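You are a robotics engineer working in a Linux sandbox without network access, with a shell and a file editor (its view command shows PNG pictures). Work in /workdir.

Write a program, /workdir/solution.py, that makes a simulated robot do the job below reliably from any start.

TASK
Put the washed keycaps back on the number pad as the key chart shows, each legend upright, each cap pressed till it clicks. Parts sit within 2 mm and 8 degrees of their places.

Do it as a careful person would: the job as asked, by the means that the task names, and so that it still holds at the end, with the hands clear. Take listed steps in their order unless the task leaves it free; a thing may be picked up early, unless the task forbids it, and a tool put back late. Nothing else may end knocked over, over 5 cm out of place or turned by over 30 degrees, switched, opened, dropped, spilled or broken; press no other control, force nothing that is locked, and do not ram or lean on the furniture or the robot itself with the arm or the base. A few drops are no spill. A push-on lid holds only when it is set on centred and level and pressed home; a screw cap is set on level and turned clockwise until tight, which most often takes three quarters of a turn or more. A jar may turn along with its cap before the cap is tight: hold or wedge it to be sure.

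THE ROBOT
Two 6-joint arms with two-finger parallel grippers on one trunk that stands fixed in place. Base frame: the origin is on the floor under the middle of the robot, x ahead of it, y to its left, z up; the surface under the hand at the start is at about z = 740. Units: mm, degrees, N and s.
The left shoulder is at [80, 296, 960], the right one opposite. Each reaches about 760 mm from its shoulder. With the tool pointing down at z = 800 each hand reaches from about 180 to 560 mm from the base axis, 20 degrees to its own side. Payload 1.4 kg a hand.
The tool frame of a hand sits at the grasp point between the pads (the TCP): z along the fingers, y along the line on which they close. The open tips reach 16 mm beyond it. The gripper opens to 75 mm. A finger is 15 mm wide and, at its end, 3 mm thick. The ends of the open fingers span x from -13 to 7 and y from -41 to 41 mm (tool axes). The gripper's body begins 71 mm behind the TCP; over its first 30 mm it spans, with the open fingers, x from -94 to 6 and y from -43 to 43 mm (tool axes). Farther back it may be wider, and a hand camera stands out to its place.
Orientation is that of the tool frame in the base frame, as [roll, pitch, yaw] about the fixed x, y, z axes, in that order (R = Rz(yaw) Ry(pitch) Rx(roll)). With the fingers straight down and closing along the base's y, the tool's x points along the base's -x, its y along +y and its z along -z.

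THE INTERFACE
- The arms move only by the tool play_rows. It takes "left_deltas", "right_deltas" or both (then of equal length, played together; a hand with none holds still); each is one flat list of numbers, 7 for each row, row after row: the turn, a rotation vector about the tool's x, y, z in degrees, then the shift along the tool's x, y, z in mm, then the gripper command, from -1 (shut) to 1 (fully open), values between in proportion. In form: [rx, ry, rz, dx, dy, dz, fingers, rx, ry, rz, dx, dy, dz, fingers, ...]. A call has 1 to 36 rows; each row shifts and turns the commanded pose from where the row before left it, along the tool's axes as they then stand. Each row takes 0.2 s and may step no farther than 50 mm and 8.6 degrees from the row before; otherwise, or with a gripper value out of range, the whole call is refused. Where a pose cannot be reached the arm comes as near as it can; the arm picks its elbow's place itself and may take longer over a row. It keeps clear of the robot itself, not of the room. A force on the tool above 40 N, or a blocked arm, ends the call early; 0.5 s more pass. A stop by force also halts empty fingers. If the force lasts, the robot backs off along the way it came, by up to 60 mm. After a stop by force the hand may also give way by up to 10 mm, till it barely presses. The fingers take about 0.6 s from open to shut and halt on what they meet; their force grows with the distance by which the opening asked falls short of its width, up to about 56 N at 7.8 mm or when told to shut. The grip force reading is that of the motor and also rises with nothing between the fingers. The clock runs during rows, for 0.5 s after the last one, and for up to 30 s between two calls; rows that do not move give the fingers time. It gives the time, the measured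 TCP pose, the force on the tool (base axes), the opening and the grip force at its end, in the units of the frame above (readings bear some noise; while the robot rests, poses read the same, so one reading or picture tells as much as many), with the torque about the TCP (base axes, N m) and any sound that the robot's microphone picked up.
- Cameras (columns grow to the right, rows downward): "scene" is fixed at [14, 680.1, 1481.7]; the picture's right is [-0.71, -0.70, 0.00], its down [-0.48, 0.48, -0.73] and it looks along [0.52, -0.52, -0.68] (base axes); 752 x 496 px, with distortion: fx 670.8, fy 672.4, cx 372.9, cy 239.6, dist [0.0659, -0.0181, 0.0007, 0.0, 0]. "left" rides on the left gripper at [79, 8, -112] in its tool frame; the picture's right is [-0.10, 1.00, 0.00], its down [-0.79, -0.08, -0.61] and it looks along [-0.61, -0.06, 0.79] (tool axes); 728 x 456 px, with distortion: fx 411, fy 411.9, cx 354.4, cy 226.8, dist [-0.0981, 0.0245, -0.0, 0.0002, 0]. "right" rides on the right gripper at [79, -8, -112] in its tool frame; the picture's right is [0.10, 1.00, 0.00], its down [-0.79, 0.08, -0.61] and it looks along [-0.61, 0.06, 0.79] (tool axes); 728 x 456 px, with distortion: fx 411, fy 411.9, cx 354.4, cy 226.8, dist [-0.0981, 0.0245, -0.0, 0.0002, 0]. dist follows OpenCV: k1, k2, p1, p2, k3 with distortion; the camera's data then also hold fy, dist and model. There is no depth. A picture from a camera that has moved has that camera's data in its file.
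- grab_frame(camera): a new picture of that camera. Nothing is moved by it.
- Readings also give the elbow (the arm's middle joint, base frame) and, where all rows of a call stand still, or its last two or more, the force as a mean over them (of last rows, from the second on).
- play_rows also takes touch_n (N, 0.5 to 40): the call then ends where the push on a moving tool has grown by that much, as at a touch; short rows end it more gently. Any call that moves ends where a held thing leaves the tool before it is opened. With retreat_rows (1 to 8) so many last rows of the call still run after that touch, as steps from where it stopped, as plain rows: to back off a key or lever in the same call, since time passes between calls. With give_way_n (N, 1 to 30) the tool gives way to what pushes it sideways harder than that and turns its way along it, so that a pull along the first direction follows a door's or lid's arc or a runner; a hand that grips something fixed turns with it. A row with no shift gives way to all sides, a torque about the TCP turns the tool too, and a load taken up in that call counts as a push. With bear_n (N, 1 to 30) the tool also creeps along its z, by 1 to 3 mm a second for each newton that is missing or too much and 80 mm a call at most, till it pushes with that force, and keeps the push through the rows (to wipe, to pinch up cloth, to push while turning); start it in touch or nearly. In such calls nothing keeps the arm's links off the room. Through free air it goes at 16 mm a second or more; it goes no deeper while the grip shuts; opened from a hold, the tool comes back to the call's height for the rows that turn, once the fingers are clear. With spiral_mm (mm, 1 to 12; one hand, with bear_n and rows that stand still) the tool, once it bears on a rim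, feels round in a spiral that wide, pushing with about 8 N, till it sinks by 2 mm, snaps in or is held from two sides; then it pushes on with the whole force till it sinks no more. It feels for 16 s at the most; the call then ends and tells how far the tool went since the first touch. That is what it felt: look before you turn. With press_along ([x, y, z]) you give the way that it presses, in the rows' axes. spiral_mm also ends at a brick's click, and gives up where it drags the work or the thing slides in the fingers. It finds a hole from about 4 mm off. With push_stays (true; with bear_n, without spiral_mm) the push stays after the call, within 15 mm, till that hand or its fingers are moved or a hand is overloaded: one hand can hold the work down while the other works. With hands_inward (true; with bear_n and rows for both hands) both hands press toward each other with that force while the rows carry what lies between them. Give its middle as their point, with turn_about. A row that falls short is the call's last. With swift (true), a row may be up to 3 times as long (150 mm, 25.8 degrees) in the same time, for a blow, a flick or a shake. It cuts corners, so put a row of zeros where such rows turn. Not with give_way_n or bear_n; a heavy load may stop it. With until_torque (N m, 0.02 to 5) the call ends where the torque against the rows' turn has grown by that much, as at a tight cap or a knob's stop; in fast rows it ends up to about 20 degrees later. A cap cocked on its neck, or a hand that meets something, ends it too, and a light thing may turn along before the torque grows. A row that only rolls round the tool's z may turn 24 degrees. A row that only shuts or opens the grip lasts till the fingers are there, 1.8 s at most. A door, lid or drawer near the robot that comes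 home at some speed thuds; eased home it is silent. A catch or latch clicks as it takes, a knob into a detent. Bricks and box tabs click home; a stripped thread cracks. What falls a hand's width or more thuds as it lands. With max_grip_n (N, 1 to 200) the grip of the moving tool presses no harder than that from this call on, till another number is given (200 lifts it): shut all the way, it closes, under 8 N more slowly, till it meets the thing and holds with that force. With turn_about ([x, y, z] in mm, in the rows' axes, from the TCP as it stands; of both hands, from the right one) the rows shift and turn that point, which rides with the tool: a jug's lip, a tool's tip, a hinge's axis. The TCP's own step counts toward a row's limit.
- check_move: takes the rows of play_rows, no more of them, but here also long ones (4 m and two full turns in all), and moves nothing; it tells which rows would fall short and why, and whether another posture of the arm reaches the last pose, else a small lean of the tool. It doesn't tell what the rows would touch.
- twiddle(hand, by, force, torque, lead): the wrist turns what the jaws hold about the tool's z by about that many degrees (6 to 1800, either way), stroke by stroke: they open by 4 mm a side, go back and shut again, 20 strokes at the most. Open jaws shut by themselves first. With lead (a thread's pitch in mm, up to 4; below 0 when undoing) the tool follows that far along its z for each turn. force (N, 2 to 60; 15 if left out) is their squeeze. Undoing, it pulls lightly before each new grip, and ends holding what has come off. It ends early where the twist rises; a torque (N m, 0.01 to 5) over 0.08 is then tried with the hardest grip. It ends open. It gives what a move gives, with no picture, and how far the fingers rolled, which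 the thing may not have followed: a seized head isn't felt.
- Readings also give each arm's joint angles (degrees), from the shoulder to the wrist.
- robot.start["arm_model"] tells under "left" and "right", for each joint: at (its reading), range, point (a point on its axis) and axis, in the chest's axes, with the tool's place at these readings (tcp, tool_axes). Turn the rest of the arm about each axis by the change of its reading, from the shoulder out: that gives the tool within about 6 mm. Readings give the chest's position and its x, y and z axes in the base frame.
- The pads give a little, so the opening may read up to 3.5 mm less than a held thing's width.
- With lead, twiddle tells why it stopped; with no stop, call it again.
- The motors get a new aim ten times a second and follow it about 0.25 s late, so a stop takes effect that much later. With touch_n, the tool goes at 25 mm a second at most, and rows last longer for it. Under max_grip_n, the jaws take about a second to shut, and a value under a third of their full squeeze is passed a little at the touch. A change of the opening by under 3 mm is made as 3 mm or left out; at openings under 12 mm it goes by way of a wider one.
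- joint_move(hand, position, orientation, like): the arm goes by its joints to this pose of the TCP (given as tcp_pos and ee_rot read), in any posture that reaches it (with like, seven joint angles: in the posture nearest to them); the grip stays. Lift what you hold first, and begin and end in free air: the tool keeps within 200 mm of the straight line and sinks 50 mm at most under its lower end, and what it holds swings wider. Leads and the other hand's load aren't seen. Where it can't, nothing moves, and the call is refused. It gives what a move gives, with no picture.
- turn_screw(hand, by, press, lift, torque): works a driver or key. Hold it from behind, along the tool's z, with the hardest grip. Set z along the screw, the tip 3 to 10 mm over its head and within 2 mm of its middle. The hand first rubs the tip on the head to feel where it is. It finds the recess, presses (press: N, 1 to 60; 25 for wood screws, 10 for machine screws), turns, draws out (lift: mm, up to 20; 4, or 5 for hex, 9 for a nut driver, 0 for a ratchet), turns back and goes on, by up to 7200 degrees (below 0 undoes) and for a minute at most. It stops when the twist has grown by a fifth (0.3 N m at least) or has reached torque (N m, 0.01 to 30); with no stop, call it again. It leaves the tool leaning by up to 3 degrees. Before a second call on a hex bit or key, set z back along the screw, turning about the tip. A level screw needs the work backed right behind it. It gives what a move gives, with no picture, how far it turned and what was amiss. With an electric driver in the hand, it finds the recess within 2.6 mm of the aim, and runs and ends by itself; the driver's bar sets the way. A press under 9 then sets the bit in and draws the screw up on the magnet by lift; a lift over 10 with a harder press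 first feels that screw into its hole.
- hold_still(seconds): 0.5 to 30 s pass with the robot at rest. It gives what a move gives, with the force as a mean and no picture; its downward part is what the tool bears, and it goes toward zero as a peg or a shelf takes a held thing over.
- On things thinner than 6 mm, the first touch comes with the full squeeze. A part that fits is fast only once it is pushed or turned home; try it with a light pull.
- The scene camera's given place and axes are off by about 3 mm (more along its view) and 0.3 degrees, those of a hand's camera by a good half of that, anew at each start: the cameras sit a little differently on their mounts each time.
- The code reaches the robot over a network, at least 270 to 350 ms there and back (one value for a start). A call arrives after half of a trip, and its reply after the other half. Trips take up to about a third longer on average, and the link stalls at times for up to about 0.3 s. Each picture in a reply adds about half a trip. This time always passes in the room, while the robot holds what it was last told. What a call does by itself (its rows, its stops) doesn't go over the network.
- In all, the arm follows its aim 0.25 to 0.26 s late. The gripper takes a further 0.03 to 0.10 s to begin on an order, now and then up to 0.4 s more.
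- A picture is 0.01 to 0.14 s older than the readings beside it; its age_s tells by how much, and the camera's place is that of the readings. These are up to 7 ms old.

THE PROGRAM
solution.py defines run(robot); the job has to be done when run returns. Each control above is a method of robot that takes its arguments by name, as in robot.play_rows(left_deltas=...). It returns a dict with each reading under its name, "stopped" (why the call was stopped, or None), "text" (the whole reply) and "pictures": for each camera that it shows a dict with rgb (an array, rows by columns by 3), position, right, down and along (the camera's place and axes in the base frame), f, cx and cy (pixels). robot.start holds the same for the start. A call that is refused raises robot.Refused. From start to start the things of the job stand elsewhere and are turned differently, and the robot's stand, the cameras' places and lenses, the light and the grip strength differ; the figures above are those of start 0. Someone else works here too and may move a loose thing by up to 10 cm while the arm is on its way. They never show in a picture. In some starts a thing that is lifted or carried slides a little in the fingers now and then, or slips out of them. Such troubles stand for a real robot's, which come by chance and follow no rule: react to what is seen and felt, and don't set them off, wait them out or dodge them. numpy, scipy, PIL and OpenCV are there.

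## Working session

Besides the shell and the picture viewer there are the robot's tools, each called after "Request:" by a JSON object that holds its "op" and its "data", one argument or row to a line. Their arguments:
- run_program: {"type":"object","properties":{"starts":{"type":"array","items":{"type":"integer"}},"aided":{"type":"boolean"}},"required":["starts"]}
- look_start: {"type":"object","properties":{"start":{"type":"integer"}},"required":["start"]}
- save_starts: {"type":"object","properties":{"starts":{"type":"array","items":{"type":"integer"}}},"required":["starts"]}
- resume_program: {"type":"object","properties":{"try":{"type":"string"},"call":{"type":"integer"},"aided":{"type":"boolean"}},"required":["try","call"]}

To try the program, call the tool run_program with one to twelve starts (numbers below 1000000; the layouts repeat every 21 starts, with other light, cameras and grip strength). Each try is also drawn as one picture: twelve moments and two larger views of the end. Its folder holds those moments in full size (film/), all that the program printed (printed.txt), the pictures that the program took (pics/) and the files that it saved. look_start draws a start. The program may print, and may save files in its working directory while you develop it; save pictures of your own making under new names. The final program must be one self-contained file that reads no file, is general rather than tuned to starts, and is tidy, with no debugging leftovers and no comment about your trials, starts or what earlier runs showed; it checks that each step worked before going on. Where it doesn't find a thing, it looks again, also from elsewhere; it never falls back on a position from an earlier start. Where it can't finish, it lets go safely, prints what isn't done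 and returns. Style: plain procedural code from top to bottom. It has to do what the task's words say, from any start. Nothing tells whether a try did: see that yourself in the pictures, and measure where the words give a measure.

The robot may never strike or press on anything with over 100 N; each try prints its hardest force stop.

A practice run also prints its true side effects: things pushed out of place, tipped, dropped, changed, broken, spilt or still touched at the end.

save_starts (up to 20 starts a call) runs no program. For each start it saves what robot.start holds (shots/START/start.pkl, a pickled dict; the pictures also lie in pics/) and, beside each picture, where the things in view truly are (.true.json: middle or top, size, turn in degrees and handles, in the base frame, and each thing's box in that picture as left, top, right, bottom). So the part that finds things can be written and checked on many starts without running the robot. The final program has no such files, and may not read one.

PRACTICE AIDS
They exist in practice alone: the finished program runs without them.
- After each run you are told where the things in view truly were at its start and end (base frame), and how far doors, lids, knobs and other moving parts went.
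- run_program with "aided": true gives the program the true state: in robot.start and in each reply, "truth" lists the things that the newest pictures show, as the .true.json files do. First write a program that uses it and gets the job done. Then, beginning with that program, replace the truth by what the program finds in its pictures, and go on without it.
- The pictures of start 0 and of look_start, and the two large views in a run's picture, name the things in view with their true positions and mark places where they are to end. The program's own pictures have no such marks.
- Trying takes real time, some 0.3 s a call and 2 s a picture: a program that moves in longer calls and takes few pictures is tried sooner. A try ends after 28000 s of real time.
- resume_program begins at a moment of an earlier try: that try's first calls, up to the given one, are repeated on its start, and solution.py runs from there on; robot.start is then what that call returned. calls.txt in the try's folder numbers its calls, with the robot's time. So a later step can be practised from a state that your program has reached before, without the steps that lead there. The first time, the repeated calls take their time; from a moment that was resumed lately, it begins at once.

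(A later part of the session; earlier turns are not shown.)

```bash
cd /workdir && wc -l src/*.py && cat src/a_geom.py src/c_motion.py
```

```text
  141 src/a_geom.py
  203 src/b_edges.py
  226 src/c_motion.py
  134 src/d_see.py
   79 src/e_legend.py
  170 src/f_world.py
  184 src/g_plan.py
  286 src/h_act.py
   56 src/z_dev.py
 1479 total
"""Put the keycaps back on the number pad, guided by the hand cameras.

Units are mm and degrees. Poses are 4 x 4 matrices. A cap's frame sits in the middle
of its underside, x towards the top of its legend; the pad's frame sits on the table
under the middle of the keys, x towards the maker's name.
"""
from types import SimpleNamespace

import cv2
import numpy as np
from numpy.linalg import inv, norm
from scipy.ndimage import gaussian_filter1d, maximum_filter1d
from scipy.optimize import linear_sum_assignment

TABLE_Z = 740.0
PITCH = 19.05
PLATE_Z = 16.0
STEM_TOP = 28.3
SEAT_Z = 24.0
CAP_HEIGHT = 12.3

# The key chart: row (towards the back) and column (towards the left), in key pitches.
CHART = {"Num": (2, 1.5), "/": (2, 0.5), "*": (2, -0.5), "-": (2, -1.5),
         "7": (1, 1.5), "8": (1, 0.5), "9": (1, -0.5), "+": (0.5, -1.5),
         "4": (0, 1.5), "5": (0, 0.5), "6": (0, -0.5),
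         "1": (-1, 1.5), "2": (-1, 0.5), "3": (-1, -0.5), "Enter": (-1.5, -1.5),
         "0": (-2, 1), ".": (-2, -0.5)}

MAT, CASE, PLATE, BLACK, RED, LIGHT, DARK, ORANGE, FINGER = range(9)
COLOURS = np.array([(62, 108, 78), (60, 74, 92), (130, 138, 132), (22, 26, 28), (125, 35, 35),
                    (128, 143, 114), (56, 70, 66), (160, 85, 25), (38, 42, 40)], float)

HANDS = ("left", "right")
JOINTS = [0, 1, 3, 4, 5, 6]
FRICTION = np.array([0.46, 1.4, 0.5, 0.7, 0.64, 0.6])
SHOULDER_OUT, UPPER_ARM, FOREARM, WRIST_LINK, WRIST, STRAIGHT_ELBOW = 20, 264, 252.2, 74, (-44, 0, -166.25), 13.76
MOUNT = {"left": (-28.46, -31.36, 91.76, 79, 8, -112), "right": (-30.59, -27.72, 81.1, 79, -8, -112)}

S = SimpleNamespace()


# ---------------------------------------------------------------- poses

def turn(vector):
    return cv2.Rodrigues(np.radians(np.asarray(vector, float)))[0]


def turn_vector(R):
    sine = np.array([R[2, 1] - R[1, 2], R[0, 2] - R[2, 0], R[1, 0] - R[0, 1]]) / 2
    size, cosine = norm(sine), (np.trace(R) - 1) / 2
    if cosine < -0.99:
        return np.degrees(cv2.Rodrigues(np.ascontiguousarray(R))[0].ravel())
    return np.degrees(sine * (np.arctan2(size, cosine) / size if size > 1e-9 else 1))


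def frame(R, position):
    T = np.eye(4)
    T[:3, :3], T[:3, 3] = R, position
    return T


def pose(six):
    return frame(turn(six[:3]), six[3:])


def six(T):
    return np.r_[turn_vector(T[:3, :3]), T[:3, 3]]


def shift(x, y, z):
    return frame(np.eye(3), (x, y, z))


def flat(x, y, yaw, z=TABLE_Z):
    return pose((0, 0, yaw, x, y, z))


def yaw_of(T):
    return np.degrees(np.arctan2(T[1, 0], T[0, 0]))


def wrap(angle, period=360):
    return (angle + period / 2) % period - period / 2


def apply(T, points):
    return np.asarray(points, float) @ T[:3, :3].T + T[:3, 3]


def difference(A, B):
    """The turn and the shift, in the outer frame, that take pose B to pose A."""
    return np.r_[turn_vector(A[:3, :3] @ B[:3, :3].T), A[:3, 3] - B[:3, 3]]


def moved(T, change):
    return frame(turn(change[:3]) @ T[:3, :3], T[:3, 3] + change[3:])


# ---------------------------------------------------------------- arm kinematics

def forward(hand, q):
    """The tool's pose at joint angles q, and its change for a degree of each joint."""
    model = S.robot.start["arm_model"][hand]
    R, t, points, axes = np.eye(3), np.array(S.robot.start["chest position"]), [], []
    for angle, i in zip(q, JOINTS):
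        axis, point = np.array(model["axis"][i]), np.array(model["point"][i])
        axis /= norm(axis)
        points.append(R @ point + t)
        axes.append(R @ axis)
        step = turn(axis * (angle - model["at"][i]))
        t, R = t + R @ (point - step @ point), R @ step
    u, _, v = np.linalg.svd(R @ np.array(model["tool_axes"]).T)
    T = frame(u @ v, R @ model["tcp"] + t)
    return T, np.c_[axes, np.radians(np.cross(axes, T[:3, 3] - points))].T


def arm_base(hand):
    return np.add(S.robot.start["chest position"], S.robot.start["arm_model"][hand]["point"][0]) * (1, 1, 0)


def inverse(hand, T):
    """Joint angles for a tool pose, elbow up. Beyond its reach the arm points at the pose."""
    mirror = 1 if hand == "left" else -1
    wrist = apply(T, WRIST) - arm_base(hand)
    heading = np.degrees(np.arctan2(wrist[1], wrist[0]))
    M = turn((0, 0, -heading)) @ T[:3, :3] * (-1, 1, -1)
    pitch, side, roll = np.arctan2(M[0, 2], M[2, 2]), -np.arcsin(M[1, 2]), np.arctan2(M[1, 0], M[1, 1])
    out = norm(wrist[:2]) + WRIST_LINK * np.sin(pitch) - SHOULDER_OUT
    up = wrist[2] + WRIST_LINK * np.cos(pitch) - S.robot.start["chest position"][2]
    bend = np.arccos(np.clip((out ** 2 + up ** 2 - UPPER_ARM ** 2 - FOREARM ** 2) / (2 * UPPER_ARM * FOREARM), -1, 1))
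    lean = np.arctan2(out, up) - np.arctan2(FOREARM * np.sin(bend), UPPER_ARM + FOREARM * np.cos(bend))
    lean, bend, pitch, side, roll = np.degrees([lean, bend, pitch, side, roll])
    bend += STRAIGHT_ELBOW
    return np.array([-mirror * heading, lean, bend, 180 + pitch - lean - bend, 90 + mirror * side, mirror * roll])


def read_pose(reply, hand):
    roll, pitch, yaw = reply[hand + "_ee_rot"]
    return frame(turn((0, 0, yaw)) @ turn((0, pitch, 0)) @ turn((roll, 0, 0)), reply[hand + "_tcp_pos"])


# ---------------------------------------------------------------- where the hands truly are

# Per arm the filter holds: four joint offsets that turn the tool, an offset of its place in the base
# and in the tool frame, five terms that vary with posture, and a local rest that fades as the arm moves.
ARM_SPREAD = np.r_[0.8, 3.5, 3.5, 3.5, [4] * 6, [2] * 5]
LOCAL_SPREAD = np.array([0.35, 0.35, 0.35, 1.5, 1.5, 1.5])
ARM_STATE = {"left": slice(0, 21), "right": slice(21, 42)}
LOCAL_STATE = {"left": slice(15, 21), "right": slice(36, 42)}
PAD_STATE = slice(42, 45)


def error_terms(hand, q):
    """How the filter's state turns and shifts the tool at joint angles q."""
    T, J = forward(hand, q)
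    terms = np.zeros((6, 45))
    arm = terms[:, ARM_STATE[hand]]
    arm[:3, :4] = J[:3, [0, 3, 4, 5]]
    arm[3:, 4:15] = np.c_[np.eye(3), T[:3, :3] - S.home[hand][0][:3, :3], (J - S.home[hand][1])[3:, :5]]
    arm[:, 15:] = np.eye(6)
    return terms


def pose_at(hand, q):
    """Where the tool truly stands at the joint readings q."""
    return moved(forward(hand, q)[0], error_terms(hand, q) @ S.state)


def tool_pose(hand):
    return moved(S.read[hand], error_terms(hand, S.joints[hand]) @ S.state)


def camera_pose(hand):
    return tool_pose(hand) @ S.mount[hand]


def joints_for(hand, T):
    """The joint readings at which the tool truly stands at T."""
    q = inverse(hand, T)
    for _ in range(2):
        q = inverse(hand, moved(T, -error_terms(hand, q) @ S.state))
    return q


def pad_pose():
    return flat(*S.state[PAD_STATE])


def learn(hand, seen, on_pad=False):
    """Update the filter from a fitted thing that lies flat on the table, or from the pad as a landmark."""
    tool = tool_pose(hand)
    found = tool @ S.mount[hand] @ seen.T
    expected = pad_pose() if on_pad else flat(found[0, 3], found[1, 3], yaw_of(found))
    terms = error_terms(hand, S.joints[hand])
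    terms[3:] += np.radians(np.cross(terms[:3].T, found[:3, 3] - tool[:3, 3])).T
    terms[[3, 4, 2], PAD_STATE] = -np.eye(3)
    axes = np.kron(np.eye(2), found[:3, :3])
    floor = np.diag(np.square([0.15] * 3 + [0.2] * 3 if on_pad else [2] * 3 + [0.5] * 3))
    noise = axes @ inv(seen.information + 1e-4 * np.eye(6)) @ axes.T * 0.6 + floor
    rows = slice(None) if on_pad else [0, 1, 5]
    terms, noise, error = terms[rows], noise[rows][:, rows], difference(expected, found)[rows]
    if error @ np.linalg.solve(terms @ S.doubt @ terms.T + noise, error) > 35:
        print("      SURPRISE", on_pad, error)  #DEV
        if not on_pad:
            return
        S.doubt[PAD_STATE, PAD_STATE] += np.diag(np.square([50, 50, 20]))
    gain = S.doubt @ terms.T @ inv(terms @ S.doubt @ terms.T + noise)
    S.state = S.state + gain @ error
    S.doubt = S.doubt - gain @ terms @ S.doubt
    S.doubt = (S.doubt + S.doubt.T) / 2


def take_pose(hand, T, q):
    """Note a new reading of the tool's pose; what was learnt locally fades with the way gone."""
    at, J = forward(hand, q)
    q = q + np.linalg.solve(J, difference(T, at))
    keep, local = np.exp(-(norm(q - S.joints[hand]) + 0.2) / 25), LOCAL_STATE[hand]
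    S.state[local] *= keep
    S.doubt[local] *= keep
    S.doubt[:, local] *= keep
    S.doubt[local, local] += np.diag((1 - keep ** 2) * LOCAL_SPREAD ** 2)
    S.read[hand], S.joints[hand] = T, q


def take_reading(reply):
    S.reading = reply
    for hand in HANDS:
        take_pose(hand, read_pose(reply, hand), np.array(reply[hand + "_joint angles"])[JOINTS])


def begin(robot):
    S.robot, S.reading = robot, robot.start
    S.read = {hand: read_pose(robot.start, hand) for hand in HANDS}
    S.joints = {hand: np.array(robot.start[hand + "_joint angles"])[JOINTS] for hand in HANDS}
    S.aim, S.aim_joints = dict(S.read), dict(S.joints)
    S.opening = {hand: S.reading[hand + "_width"] for hand in HANDS}
    S.mount = {hand: pose(MOUNT[hand]) for hand in HANDS}
    S.calibrated = {hand: 0 for hand in HANDS}
    S.seated, S.caps, S.held, S.pad_found = set(), [], None, False
    S.misses = {key: 0 for key in KEYS}
    S.bare, S.parked = np.zeros(MAP.shape[:2], bool), set()
    S.unknown, S.views = search_area(), survey_views()
    S.home = {hand: forward(hand, (0, 40, 80, 40, 90, 0)) for hand in HANDS}
    S.state = np.zeros(45)
    S.doubt = np.diag(np.r_[ARM_SPREAD, LOCAL_SPREAD, ARM_SPREAD, LOCAL_SPREAD, 100, 100, 20] ** 2)


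# ---------------------------------------------------------------- moving

LIFTING, WRIST_JOINTS = [1, 3], [3, 4, 5]


def send(hand, aims, **options):
    """Aim the joints at a list of angles, a row each; an entry may also be a new opening. Gives what was heard."""
    S.parked.discard(hand)
    rows = []
    for aim in aims:
        if np.ndim(aim) == 0:
            S.opening[hand], aim = aim, S.aim_joints[hand]
        step = six(inv(S.aim[hand]) @ forward(hand, aim)[0])
        parts = int(max(norm(step[:3]) / 7.5, norm(step[3:]) / 40)) + 1
        for between in np.linspace(S.aim_joints[hand], aim, parts + 1)[1:]:
            T = forward(hand, between)[0]
            rows.append([*six(inv(S.aim[hand]) @ T), min(S.opening[hand] / 37.5 - 1, 1)])
            S.aim[hand] = T
        S.aim_joints[hand] = aim
    heard = ""
    for first in range(0, len(rows), 36):
        take_reading(S.robot.play_rows(**{hand + "_deltas": np.ravel(rows[first:first + 36]).tolist()}, **options))
        heard += " ".join(line for line in S.reading["text"].splitlines() if line.startswith("heard"))
        if S.reading["stopped"]:
            S.aim[hand], S.aim_joints[hand] = S.read[hand], S.joints[hand]
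            break
    trace(hand, len(rows))  #DEV
    return heard


def play(hand, path):
    """Lead the joints through a list of angles with their friction made up for, and leave them slack."""
    aims, side = [], np.zeros(6)
    for before, q in zip([S.joints[hand]] + path, path):
        side = np.clip(side + (q - before) / 0.1, -1, 1)
        aims.append(q + side * FRICTION)
    send(hand, aims + aims[-1:] + path[-1:])


def grip_pose(tilt, ahead, height):
    """The tool's pose over a point: leaning outwards, the fingers' lowest corners so far ahead and above."""
    R = turn((0, 180 - tilt, 0))
    return frame(R, (ahead, 0, height) - R @ TIP)


def eased(start, end, count):
    return [start + (end - start) * (1 - np.cos(a)) / 2 for a in np.linspace(0, np.pi, count + 1)[1:]]


def tip_error(hand, q, T):
    return difference(T @ shift(*TIP), pose_at(hand, q) @ shift(*TIP))


def solved(hand, q, T, joints, scale=np.diag([0.02, 0.02, 0.2, 1, 1, 1])):
    """The angles that, from q and by these joints alone, bring the fingertips nearest to where they are at T."""
    q = q.copy()
    for _ in range(3):
        q[joints] += np.linalg.lstsq(scale @ forward(hand, q)[1][:, joints], scale @ tip_error(hand, q, T))[0]
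    return q


def raised(hand, q, height):
    return solved(hand, q, shift(0, 0, height) @ pose_at(hand, q), LIFTING)


def rise(hand, height):
    play(hand, [raised(hand, S.joints[hand], height * part) for part in (0.04, 0.1, 0.2, 0.35, 0.6, 1)])


def settle(hand, q, height):
    """Come down on to joint angles q from this height."""
    top = raised(hand, q, height)
    short = pose_at(hand, top)[2, 3] - tool_pose(hand)[2, 3]
    start = [raised(hand, S.joints[hand], short)] if short > 0 else []
    play(hand, start + [top + (q - top) * part for part in (0, 0, 0.35, 0.65, 0.87, 1)])
    print("      miss", S.joints[hand] - q)  #DEV


def reach(hand, T, height, tolerance):
    """Bring the fingertips to within a tolerance of a pose: ahead, aside and in height.

    The joints stick and slip, so as few as will do are used: kicks of the wrist, or else a new descent."""
    scale = np.kron(np.eye(2), turn((0, 0, -yaw_of(T)))) / np.r_[3, 3, 2, tolerance][:, None]
    error = lambda q: abs(scale @ tip_error(hand, q, T)).max()
    kick, step = np.ones(6), np.zeros(6)
    for attempt in range(8):
        q, allowed = S.joints[hand], 1 + 0.06 * attempt
        print("      reach", scale @ tip_error(hand, q, T))  #DEV
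        if error(q) < allowed or attempt and S.reading["stopped"]:
            return
        last, step = step, solved(hand, q, T, WRIST_JOINTS, scale) - q
        if error(q + step) < allowed - 0.25 and abs(step[3:5]).max() < 1.2:
            step[abs(step) < 0.08] = 0
            kick = np.where(step * last > 0.5 * last ** 2, kick + 0.15, 1)
            send(hand, [q + step + np.sign(step) * kick * FRICTION] * 3 + [q + step])
        else:
            goal, step = solved(hand, q, T, [1] + WRIST_JOINTS, scale), np.zeros(6)
            settle(hand, goal if error(goal) < 0.75 else joints_for(hand, T), height)


def lower(hand, T, beyond):
    """Go straight down to a pose and aim so far beyond it, so that what is met is pressed lightly."""
    q, end = S.joints[hand], solved(hand, S.joints[hand], T, LIFTING)
    past = raised(hand, end, -beyond)
    path = eased(q, end, 8)[1:-1] + [end + (past - end) * part for part in (0, 0.3, 0.6, 1, 1)]
    return send(hand, [p + np.sign(past - q) * FRICTION for p in path])


def push(hand, T, depth):
    """Aim the tool far below a pose where it is held up; the joints' spring gives 1 N for every 3 mm."""
    down = joints_for(hand, T) - joints_for(hand, shift(0, 0, 10) @ T)
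    down[[0, 4, 5]] = 0
    return send(hand, np.linspace(S.aim_joints[hand], S.joints[hand] + down * depth / 10 + np.sign(down) * FRICTION, 5)[[1, 2, 3, 4, 4]])


def ease_off(hand):
    """Take the push off the tool, so that it stays where it is when the fingers open."""
    send(hand, [(S.aim_joints[hand] + S.joints[hand]) / 2, S.joints[hand], S.joints[hand]])
```

```bash
cd /workdir && cat src/g_plan.py src/z_dev.py dev/r1.py dev/build.sh
```

```text
# ---------------------------------------------------------------- planning

JOINT_LOW = np.array([-100, -60, 24, -82, 25, -112])
JOINT_HIGH = np.array([100, 112, 165, 82, 155, 112])
GRIP_HEIGHT, FIRM_HEIGHT = 9.8, 8.2
WALL = 1000


def cells(points):
    return np.clip(((points[..., :2] - MAP[0, 0, :2]) / CELL).round().astype(int), 0, np.array(MAP.shape[:2]) - 1)


def obstacles(margin, without=None):
    """A map of how high things stand on the table. Wide areas at the back where no mat was seen count as walls."""
    heights, pad = np.zeros(MAP.shape[:2], np.float32), pad_pose()
    unseen = ~S.bare & (MAP[..., 0] > 600) & (norm(MAP - pad[:3, 3], axis=2) > 80)
    walls = cv2.morphologyEx(unseen.astype(np.uint8), cv2.MORPH_OPEN, np.ones((25, 25), np.uint8))
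    solids = [apply(cap.T, cap_model(cap.kind)[0][0]) for cap in S.caps if cap is not without]
    solids += [apply(pad, block((5, 0), (63, 47), (63, 47), 0, PLATE_Z)),
               apply(pad, block((0, 0), (48, 38), (48, 38), 0, SEAT_Z + CAP_HEIGHT))]
    for solid in solids:
        cv2.fillConvexPoly(heights, cells(solid[:4])[:, ::-1].astype(np.int32), solid[4, 2] - TABLE_Z)
    disc = lambda radius: cv2.getStructuringElement(cv2.MORPH_ELLIPSE, (2 * round(radius / CELL) + 1,) * 2)
    return cv2.dilate(heights, disc(margin)), cv2.dilate(walls, disc(12))


def along_edges(solids):
    solids = np.asarray(solids)
    parts = np.linspace(0, 1, 6)[:, None, None, None]
    return (solids[:, EDGES[:, 0]] * parts + solids[:, EDGES[:, 1]] * (1 - parts)).reshape(-1, 3)


def hand_points(hand, opening):
    """Points on the fingers, the gripper's body, the wrist and the camera, in the tool frame."""
    return along_edges([*gripper_model(opening)[0], block((-44, 0), 36, 36, -190, -85),
                        apply(pose(MOUNT[hand]), block((0, 0), 23, 23, -25, 2))])


def clearance(points, room):
    """How far the lowest of these points stays above what is under it. The wall at the back leans away."""
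    heights, walls = room
    above = points[:, 2] - TABLE_Z
    if walls[tuple(cells(points - np.outer(above, (0.25, 0, 0))).T)].any():
        return -WALL
    return (above - heights[tuple(cells(points).T)]).min()


def strain(hand, T):
    """How awkward the arm's posture is with the tool at T; infinite where it cannot get there."""
    q = inverse(hand, T)
    if (q > JOINT_LOW - 15).all() and (q < JOINT_HIGH + 15).all():
        q = joints_for(hand, T)
    if (q < JOINT_LOW).any() or (q > JOINT_HIGH).any():
        return np.inf
    return (q[5] / 90) ** 2 + ((q[4] - 90) / 45) ** 2 + (max(55 - q[2], 0) / 12) ** 2 + (max(abs(q[3]) - 60, 0) / 20) ** 2


def wide_opening(cap, turned):
    return 35 + 2 * extra_size(cap.kind)[int(turned % 180 == 0)]


def seating_grips(key):
    """The hands and tilts with which a cap can be set on this key's stem, and the strain of each."""
    grips = {(hand, tilt): strain(hand, pad_pose() @ seat(key) @ grip_pose(tilt, 0, GRIP_HEIGHT)) + abs(tilt - 28) / 10
             for hand in HANDS for tilt in (20, 24, 28, 32, 36)}
    return {grip: cost for grip, cost in grips.items() if cost < np.inf}


def grasps(cap, T, room, choices, direct=True):
    """Those of the choices of hand, turn and tilt by which the cap, standing at T, can be taken; easiest first."""
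    found = []
    for (hand, turned, tilt), cost in choices.items():
        grip = flat(0, 0, turned, 0) @ grip_pose(tilt, 0, GRIP_HEIGHT if direct else FIRM_HEIGHT)
        cost += strain(hand, T @ grip)
        points = np.r_[hand_points(hand, wide_opening(cap, turned)), np.linspace(TIP, MOUNT[hand][3:], 20)]
        if cost < np.inf and clearance(apply(T @ grip, points), room) > 4:
            found.append(SimpleNamespace(cost=cost, hand=hand, turned=turned, tilt=tilt, grip=grip, direct=direct))
    return sorted(found, key=lambda grasp: grasp.cost)


def direct_choices(cap):
    return {(hand, turned, tilt): cost for (hand, tilt), cost in seating_grips(cap.key).items()
            for turned in upright_turns(cap)}


def set_down_place(cap, hand, grip, room):
    """A free place and turn for a cap held with this grip, from which it can best be taken to its stem."""
    seating = seating_grips(cap.key)
    if not seating:
        return np.inf, None
    placer, tilt = min(seating, key=seating.get)
    turned = upright_turns(cap)[0]
    next_grip = flat(0, 0, turned, 0) @ grip_pose(tilt, 0, GRIP_HEIGHT)
    free = cv2.distanceTransform((room[0] == 0).astype(np.uint8), cv2.DIST_L2, 3) * CELL
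    spots = [(x, y) for x in range(330, 500, 30) for y in range(-120, 440, 30)]
    way = lambda spot: (norm(spot - cap.T[:2, 3]) + norm(spot - pad_pose()[:2, 3])) / 200
    wide = lambda spot: free[tuple(cells(spot))] - extra_size(cap.kind).max()
    options = []
    for spot in np.array(spots, float):
        for yaw in range(0, 360, 20) if wide(spot) > 20 else ():
            T = flat(*spot, yaw)
            q, then = inverse(hand, T @ grip), inverse(placer, T @ next_grip)
            if (q > JOINT_LOW + 5).all() and (q < JOINT_HIGH - 5).all():
                beyond = np.maximum(JOINT_LOW + 10 - then, then - JOINT_HIGH + 10).max()
                options.append(((q[5] / 90) ** 2 + (then[5] / 90) ** 2 + (max(60 - min(q[2], then[2]), 0) / 12) ** 2
                                + way(spot) + max(35 - wide(spot), 0) / 8 + (10 if beyond > 0 else 0), T))
    best = np.inf, None
    for cost, T in sorted(options, key=lambda option: option[0])[:150]:
        if cost > best[0]:
            break
        if strain(hand, T @ grip) < np.inf and clearance(apply(T @ grip, hand_points(hand, 54)), room) > 2:
            cost += 0 if grasps(cap, T, room, {(placer, turned, tilt): 0}) else 10
            best = min(best, (cost, T), key=lambda option: option[0])
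    return best


def best_grasp(cap):
    """The grasp that takes the cap straight to its stem or, failing that, to a better place on the mat."""
    room = obstacles(4, cap)
    options = grasps(cap, cap.T, room, direct_choices(cap))[:1]
    if options and options[0].cost < 6:
        return options[0]
    for hand in HANDS:
        for turned in (0, 90, 180, 270):
            choices = {(hand, turned, tilt): 3 + abs(tilt - 22) / 15 for tilt in (12, 20, 28, 35, 41, 45, 48)}
            for grasp in grasps(cap, cap.T, room, choices, False)[:1]:
                grasp.cost += set_down_place(cap, hand, grasp.grip, room)[0]
                options.append(grasp)
    return min((grasp for grasp in options if grasp.cost < np.inf), key=lambda grasp: grasp.cost, default=None)


def way_to(hand, T):
    """Joint angles that lead to a pose over all obstacles, drawing the hand in where the wall is near."""
    ends, (heights, walls) = [S.joints[hand], joints_for(hand, T)], obstacles(14)
    room = np.maximum(heights, CAP_HEIGHT), walls
    points = hand_points(hand, S.opening[hand] or S.reading[hand + "_width"])
    if S.held is not None:
        points = np.r_[points, along_edges(apply(inv(S.held.grip), cap_model(S.held.kind)[0]))]
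    for radius in (np.inf, 540, 470, 400):
        stops = list(ends)
        for q in ends:
            tool = pose_at(hand, q)
            out = (tool[:3, 3] - arm_base(hand)) * (1, 1, 0)
            if norm(out) > radius:
                stops.insert(-1, joints_for(hand, shift(*out * (radius / norm(out) - 1)) @ tool))
        path = stops[:1]
        for start, end in zip(stops, stops[1:]):
            path += eased(start, end, int((abs(end - start) / (4, 4, 5, 5, 6, 7)).max()) + 2)
        gaps = np.array([clearance(apply(pose_at(hand, q), points), room) for q in path])
        if gaps[1:-1].min() > -WALL:
            break
    lifts = maximum_filter1d(np.where(gaps > -WALL, np.maximum(12 - gaps, 0), 0), 5)
    path = [q + (0, lift / forward(hand, q)[1][5, 1], 0, 0, 0, 0) for q, lift in zip(path, lifts)]
    return path + ends[1:]


def go(hand, T):
    """Bring a hand to a pose, and keep the reckoning of its aim true by how it misses."""
    path = way_to(hand, T)
    play(hand, path)
    if not S.reading["stopped"]:
        miss = np.clip(S.read[hand][:3, 3] - forward(hand, path[-1])[0][:3, 3], -5, 5)
        S.aim[hand] = shift(*0.2 * miss) @ S.aim[hand]
        S.drift = getattr(S, "drift", {"left": 0, "right": 0}); S.drift[hand] = S.drift[hand] + 0.2 * miss; print("      went", miss, S.joints[hand] - path[-1], "drift", S.drift[hand])  #DEV


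def travel(hand, T, opening=None):
    """Bring a hand to a pose, with the other one out of the way."""
    for other in set(HANDS) - {hand} - S.parked:
        park(other)
    if opening is not None:
        S.opening[hand] = opening
    go(hand, T)


def over_table(hand, heading, radius, tilt, height):
    return flat(*arm_base(hand)[:2], heading) @ shift(radius, 0, 0) @ grip_pose(tilt, 0, height)


def park(hand):
    go(hand, over_table(hand, 35 if hand == "left" else -35, 280, 0, 200))
    S.parked.add(hand)


DEBUG = True
import pickle, time, copy
np.set_printoptions(precision=2, suppress=True, linewidth=200)
LOG = []
WALL_TIME = {}
T0 = time.time()
class Counter:
    def __init__(self, robot, n=0, start=None):
        self.r, self.n, self.Refused, self.truth = robot, n, robot.Refused, robot.start.get("truth")
        self.start = dict(start or {}, **robot.start)
        if start: self.start.update({k: start[k] for k in ("arm_model", "chest position", "pictures")})
    def __getattr__(self, name):
        def call(**k):
            self.n += 1
            t0 = time.time(); r = getattr(self.r, name)(**k); WALL_TIME[name] = WALL_TIME.get(name, 0) + np.array([1, time.time() - t0])
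            if r.get("truth"): self.truth = r["truth"]
            return r
        return call
def true_of(word):
    return [(t["name"][:-7], t.get("centre"), t.get("yaw"), {k: v for k, v in t.items() if k not in ("name", "centre", "yaw", "size", "box")}) for t in S.robot.truth or [] if word in t["name"]]
def trace(hand, n):
    r = S.reading
    extra = [l for l in r["text"].split("\n") if not l.startswith(("left", "right", "chest", "time_s"))]
    print("   #%d t %.0f %s %2d rows p" % (S.robot.n, r["time_s"], hand[0], n), r[hand + "_tcp_pos"], "aim-q", S.aim_joints[hand] - S.joints[hand], "F", r[hand + "_force"], "w", r[hand + "_width"], r[hand + "_finger_force"], extra or "", flush=True)
def keep(hand, picture, reply, tag=""):
    picture["n"] = len(LOG)
    LOG.append(dict(h=hand, pic=dict(reply["pictures"][hand], marks=picture.setdefault("marks", [])), call=S.robot.n, truth=reply.get("truth"), tag=tag, r={k: v for k, v in S.reading.items() if k not in ("pictures", "truth")}, state=S.state.copy(), mount=S.mount[hand].copy(), aim=dict(S.aim_joints), seated=set(S.seated), read=S.read[hand], q=S.joints[hand]))
def plain_start():
    return {k: v for k, v in S.robot.start.items() if k not in ("truth",)}
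def dump():
    pickle.dump((plain_start(), LOG), open("log.pkl", "wb"))
def checkpoint():
    d = {k: v for k, v in vars(S).items() if k != "robot"}
    d["reading"] = {k: v for k, v in S.reading.items() if k not in ("pictures", "truth")}
    d.pop("views", None)
    pickle.dump((plain_start() if not getattr(S, "saved", 0) else None, d), open("ck%d.pkl" % S.robot.n, "wb")); S.saved = S.robot.n if not getattr(S, "saved", 0) else S.saved
    print("checkpoint", S.robot.n, "wall %.0f cpu %.0f" % (time.time() - T0, time.process_time()), WALL_TIME, flush=True)
def restore(robot, folder, n):
    start, d = pickle.load(open("/workdir/runs/%s/ck%d.pkl" % (folder, n), "rb"))
    start = start or pickle.load(open("/workdir/runs/%s/ck%d.pkl" % (folder, d["saved"]), "rb"))[0]
    vars(S).update(d)
    S.robot = Counter(robot, n, start); S.views = survey_views(); S.saved = 0
import builtins
OUT = None
def print(*a, **k):
    global OUT
    if not hasattr(getattr(S, "robot", None), "n"):
        return builtins.print(*a, **k)
    OUT = OUT or open("out.txt", "w")
    k.pop("flush", None)
    builtins.print(*a, **k, file=OUT, flush=True)
np.set_printoptions(legacy="1.25")
STOP_AFTER = 99
NAMES = dict(zip("0123456789", "zero one two three four five six seven eight nine".split()), **{"Num": "num", "/": "slash", "*": "star", "-": "minus", "+": "plus", "Enter": "enter", ".": "point"})
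def true_of_key(key):
    return [(t["centre"], t["yaw"], t["tilt"], t["foot_top_z"]) for t in S.robot.truth or [] if "keycap" in t["name"] and (NAMES.get(key, "?") in t["name"] or key == "." and "dot" in t["name"])]
STOP_AFTER = 7
def run(robot):
    try:
        begin(Counter(robot))
        for hand in HANDS:
            calibrate(hand, developed(robot.start["pictures"][hand]))
        survey()
        work()
        for hand in HANDS:
            if hand not in S.parked: park(hand)
    finally:
        dump()
#!/bin/bash
# usage: build.sh [extra.py]  -> development build
cd /workdir; cat src/[a-y]_*.py src/z_dev.py > dev/lib.py; cat dev/lib.py $1 > solution.py
```

```bash
cd /workdir && cat src/h_act.py
```

```text
# ---------------------------------------------------------------- searching the table

def search_area():
    reach = np.min([norm((COARSE - arm_base(hand))[..., :2], axis=2) for hand in HANDS], axis=0)
    return 1.0 * ((reach < 760) & (COARSE[..., 0] > 220) & (abs(COARSE[..., 1] - 80) < 500))


def survey_views():
    """Poses from which to look over the table, and how well each shows each part of it."""
    views = []
    for hand in HANDS:
        picture, mount = S.robot.start["pictures"][hand], pose(MOUNT[hand])
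        shown = ~outline_mask(picture, apply(inv(mount), gripper_model(75)[0]), 15)
        shown = np.pad(shown[20:-20, 20:-20], 20)
        for inward in range(-24, 41, 8):
            for radius, tilt in ((280, -15), (400, -5), (485, 14), (500, 28)):
                T = over_table(hand, -inward if hand == "left" else inward, radius, tilt, 115)
                points = apply(inv(T @ mount), COARSE)
                sharpness = np.clip((470 - norm(points, axis=2)) / 200, 0, 1)
                views.append(SimpleNamespace(hand=hand, T=T, shows=sampled(picture, shown, points) * sharpness))
    return views


def look_from(view):
    travel(view.hand, view.T, 75)
    look(view.hand)
    S.unknown *= 1 - 0.85 * view.shows


def look_at(hand, place):
    """Look from where this hand sees a place on the table best."""
    near = norm(COARSE[..., :2] - place, axis=2) < 90
    look_from(max((view for view in S.views if view.hand == hand), key=lambda view: view.shows[near].sum()))


def explore():
    """Look where most is still unknown; False if no view would show much."""
    def worth(view):
        return (view.shows * S.unknown).sum() * (0.6 if view.hand in S.parked else 1)

    view = max(S.views, key=lambda view: worth(view) / (1 + norm(view.T[:3, 3] - S.read[view.hand][:3, 3]) / 800))
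    print("EXPLORE", view.hand, view.T[:3, 3], "worth %.0f" % worth(view), "caps", len(S.caps))  #DEV
    if worth(view) < 12:
        return False
    look_from(view)
    return True


def find_pad():
    """Look for the pad: first where it was last seen, or else in the middle of the table."""
    place = pad_pose()[:2, 3] if S.state[PAD_STATE].any() else COARSE[S.unknown > 0][:, :2].mean(0)
    look_at("left", place)
    S.unknown[norm(COARSE[..., :2] - place, axis=2) < 200] += 0 if S.pad_found else 1
    while not S.pad_found and explore():
        pass


def survey():
    """Find the pad with both hands' cameras, and then all the caps."""
    find_pad()
    if S.pad_found:
        look_at("right", pad_pose()[:2, 3])
    while sum(cap.distance < 450 for cap in S.caps) < len(KEYS) and explore():
        pass


# ---------------------------------------------------------------- handling a cap

def holding(hand):
    """Is the cap still between the fingers? If not, open them and have it looked for."""
    if S.held is not None and S.reading[hand + "_width"] < 9:
        print("   DROPPED", S.held.key, true_of_key(S.held.key))  #DEV
        lose(S.held, tool_pose(hand))
        S.held = None
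        send(hand, [35])
    return S.held is not None


def is_listed(cap):
    return any(other is cap for other in S.caps)


def hover_over(cap):
    """Look at a cap from just above until it is clear how to take it. Gives that grasp."""
    grasp = best_grasp(cap)
    for _ in range(3):
        if grasp is None:
            return None
        print("  hover", cap.key, grasp.hand, grasp.turned, grasp.tilt, "cost %.1f" % grasp.cost, cap.T[:2, 3], "yaw %.0f" % yaw_of(cap.T))  #DEV
        travel(grasp.hand, shift(0, 0, 32) @ cap.T @ grasp.grip, wide_opening(cap, grasp.turned))
        key, turns = cap.key, upright_turns(cap)
        look(grasp.hand)
        if is_listed(cap) and cap.seen is None:
            lose(cap, cap.T)
        name_caps()
        if not is_listed(cap) or cap.key != key:
            return None
        choice = {(grasp.hand, grasp.turned, grasp.tilt): 0}
        if set(turns) == set(upright_turns(cap)) and grasps(cap, cap.T, obstacles(3, cap), choice, grasp.direct):
            return grasp
        grasp = best_grasp(cap)
    return None


def is_held_high(cap):
    """Is the cap held level and so high on its sides that the fingers will fit between the keys?"""
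    ahead, aside, height = apply(cap.grip, TIP)
    return cap.seen is not None and height > 8.3 and max(abs(ahead), abs(aside)) < 4 and abs(cap.grip[2, 1]) < 0.1


def pick(cap):
    """Take a cap from the mat. Gives the hand that holds it."""
    grasp = hover_over(cap)
    if grasp is None:
        return None
    hand, along, lift = grasp.hand, flat(0, 0, grasp.turned, 0), 0
    opening, height = wide_opening(cap, grasp.turned), apply(grasp.grip, TIP)[2]
    for attempt in range(7):
        reach(hand, shift(0, 0, lift) @ cap.T @ grasp.grip, 9, (1.5, 1.5, 0.7))
        look(hand)
        if not is_listed(cap) or cap.seen is None:
            break
        lift = np.clip((camera_pose(hand) @ cap.seen)[2, 3] - TABLE_Z, -4, 4)
        tip = apply(inv(S.mount[hand] @ cap.seen @ along), TIP)
        twist = wrap(yaw_of(inv(cap.T @ along) @ tool_pose(hand)) - 180)
        print("  at cap", tip, "twist %.1f lift %.1f" % (twist, lift))  #DEV
        if abs(np.r_[tip - (0, 0, height), twist] / (2.2, 2.2, 1 if grasp.direct else 1.7, 4)).max() > 1 + 0.1 * attempt:
            continue
        send(hand, [0], max_grip_n=25)
        print("  GRIP h %.1f excess %.1f" % (tip[2], S.reading[hand + "_width"] - opening + 35 - 13.74), S.reading[hand + "_finger_force"])  #DEV
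        if S.reading[hand + "_width"] > 9:
            R = turn((0, 0, -twist)) @ (inv(cap.T @ along) @ tool_pose(hand))[:3, :3]
            cap.grip = along @ frame(R, (tip[0] + 0.2, 0, tip[2] - 0.3) - R @ TIP)
            if grasp.direct:
                see_held(hand, snapshot(hand), cap)
            if not grasp.direct or is_held_high(cap) or attempt > 4:
                S.caps, S.held = [other for other in S.caps if other is not cap], cap
                break
        send(hand, [opening])
    rise(hand, 22)
    return hand if holding(hand) else None


def let_go(hand, opening):
    ease_off(hand)
    send(hand, [opening])
    S.held = None
    rise(hand, 30)


def set_down(hand):
    """Stand the held cap on a free place of the mat, turned so that it can be taken to its stem."""
    cap = S.held
    cap.T = tool_pose(hand) @ inv(cap.grip)
    for attempt in range(3):
        place = set_down_place(cap, hand, cap.grip, obstacles(4))[1]
        if place is None:
            place = flat(*cap.T[:2, 3], yaw_of(cap.T))
        print("  set down", cap.key, hand, place[:2, 3], "yaw %.0f" % yaw_of(place))  #DEV
        travel(hand, shift(0, 0, 22) @ place @ cap.grip)
        if not holding(hand):
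            return
        look(hand)
        if all(norm((other.T - place)[:2, 3]) > 30 for other in S.caps):
            break
    T = place @ cap.grip
    lower(hand, T, 6)
    if holding(hand):
        let_go(hand, S.reading[hand + "_width"] + 18)
        cap.T, cap.distance = place, 200
        S.caps.append(cap)


def can_seat(hand):
    """If the held cap is known for sure and held so that this hand can seat it, turn its frame upright."""
    cap = S.held
    if cap.key is None or not is_held_high(cap) or not is_sure(cap) or not S.pad_found:
        return False
    for turned in upright_turns(cap):
        grip = flat(0, 0, -turned, 0) @ cap.grip
        if abs(wrap(yaw_of(grip) - 180)) < 20 and strain(hand, pad_pose() @ seat(cap.key) @ grip) < np.inf:
            cap.grip, cap.kind, cap.doubt = grip, cap.key, np.roll(cap.doubt, -turned // 90, axis=1)
            return True
    return False


def off_seat(hand):
    """Look, and tell how the held cap is turned and shifted from its seat."""
    look(hand)
    if S.pad_seen is None:
        return None
    off = six(inv(S.held.grip @ S.mount[hand] @ S.pad_seen @ seat(S.held.key)))
    print("  off seat", off, "F", S.reading[hand + "_force"], true_of_key(S.held.key))  #DEV
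    return off


def press_home(hand, T):
    """Push the held cap lightly on to its stem and, if it takes the stem, harder till it clicks."""
    if "snap" in lower(hand, T, 9):
        return True
    known = S.state, S.doubt.copy()
    off = off_seat(hand) if holding(hand) else None
    S.state, S.doubt = known
    if off is not None and norm(off[3:5]) < 2.2 and off[5] < 2:
        for depth in (45, 60, 75):
            if "snap" in push(hand, T, depth):
                print("  clicked at", depth)  #DEV
                return True
            if not holding(hand):
                break
    return False


def seat_cap(hand):
    """Set the held cap on its stem and press it till it clicks. The cap stays in the hand if that fails."""
    cap = S.held
    above = lambda height: pad_pose() @ shift(0, 0, height) @ seat(cap.key) @ cap.grip
    travel(hand, above(24))
    if holding(hand):
        look(hand)
    for attempt in range(7):
        if not holding(hand) or not can_seat(hand):
            return
        reach(hand, above(15), 7, (0.9, 0.7, 2))
        off = off_seat(hand) if holding(hand) else None
        if off is None or cap.seen is None or norm(off[3:5]) > 1.3 + 0.15 * attempt or norm(off[:3]) > 4 + 0.3 * attempt:
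            continue
        if press_home(hand, above(0)):
            let_go(hand, S.reading[hand + "_width"] + 3.3)
            S.seated.add(cap.key)
            check_seat(hand, look(hand), cap.key)
            return
        print("  NOT SEATED")  #DEV
        ease_off(hand)
        rise(hand, 24)


def check_seat(hand, picture, key):
    """Does the key's legend stand upright in its place on the pad?"""
    if S.pad_seen is None:
        return None
    good = legend_shift(top_face(picture, S.pad_seen @ seat(key), key), key) < 2
    print("  SEATED", key, good, S.match, true_of_key(key))  #DEV
    return good


# ---------------------------------------------------------------- the job

ORDER = ("-", "*", "/", "Num", "+", "9", "8", "7", "6", "5", "4", "Enter", "3", "2", "1", ".", "0")


def next_cap():
    """The first cap in order that can be taken, searching for those that are missing."""
    for key in ORDER:
        while key not in S.seated:
            name_caps()
            cap = next((cap for cap in S.caps if cap.key == key), None)
            if cap is not None and S.misses[key] < 8 and best_grasp(cap) is not None:
                return cap
            print("  no cap or grasp for", key, cap and cap.T[:2, 3])  #DEV
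            if not explore():
                break
    return None


def work():
    searches = 0
    while len(S.seated) < len(KEYS) and searches < 2:
        checkpoint()  #DEV
        if not S.pad_found:
            find_pad()
        cap = next_cap() if S.pad_found else None
        if cap is None:
            S.unknown, searches = search_area(), searches + 1
            continue
        S.misses[cap.key] += 1
        print("CAP", cap.key, "time %.0f" % S.reading["time_s"], true_of_key(cap.key))  #DEV
        hand = pick(cap)
        if hand is not None and can_seat(hand):
            seat_cap(hand)
        if S.held is not None:
            set_down(hand)
        if len(S.seated) >= STOP_AFTER:  #DEV
            break  #DEV
```

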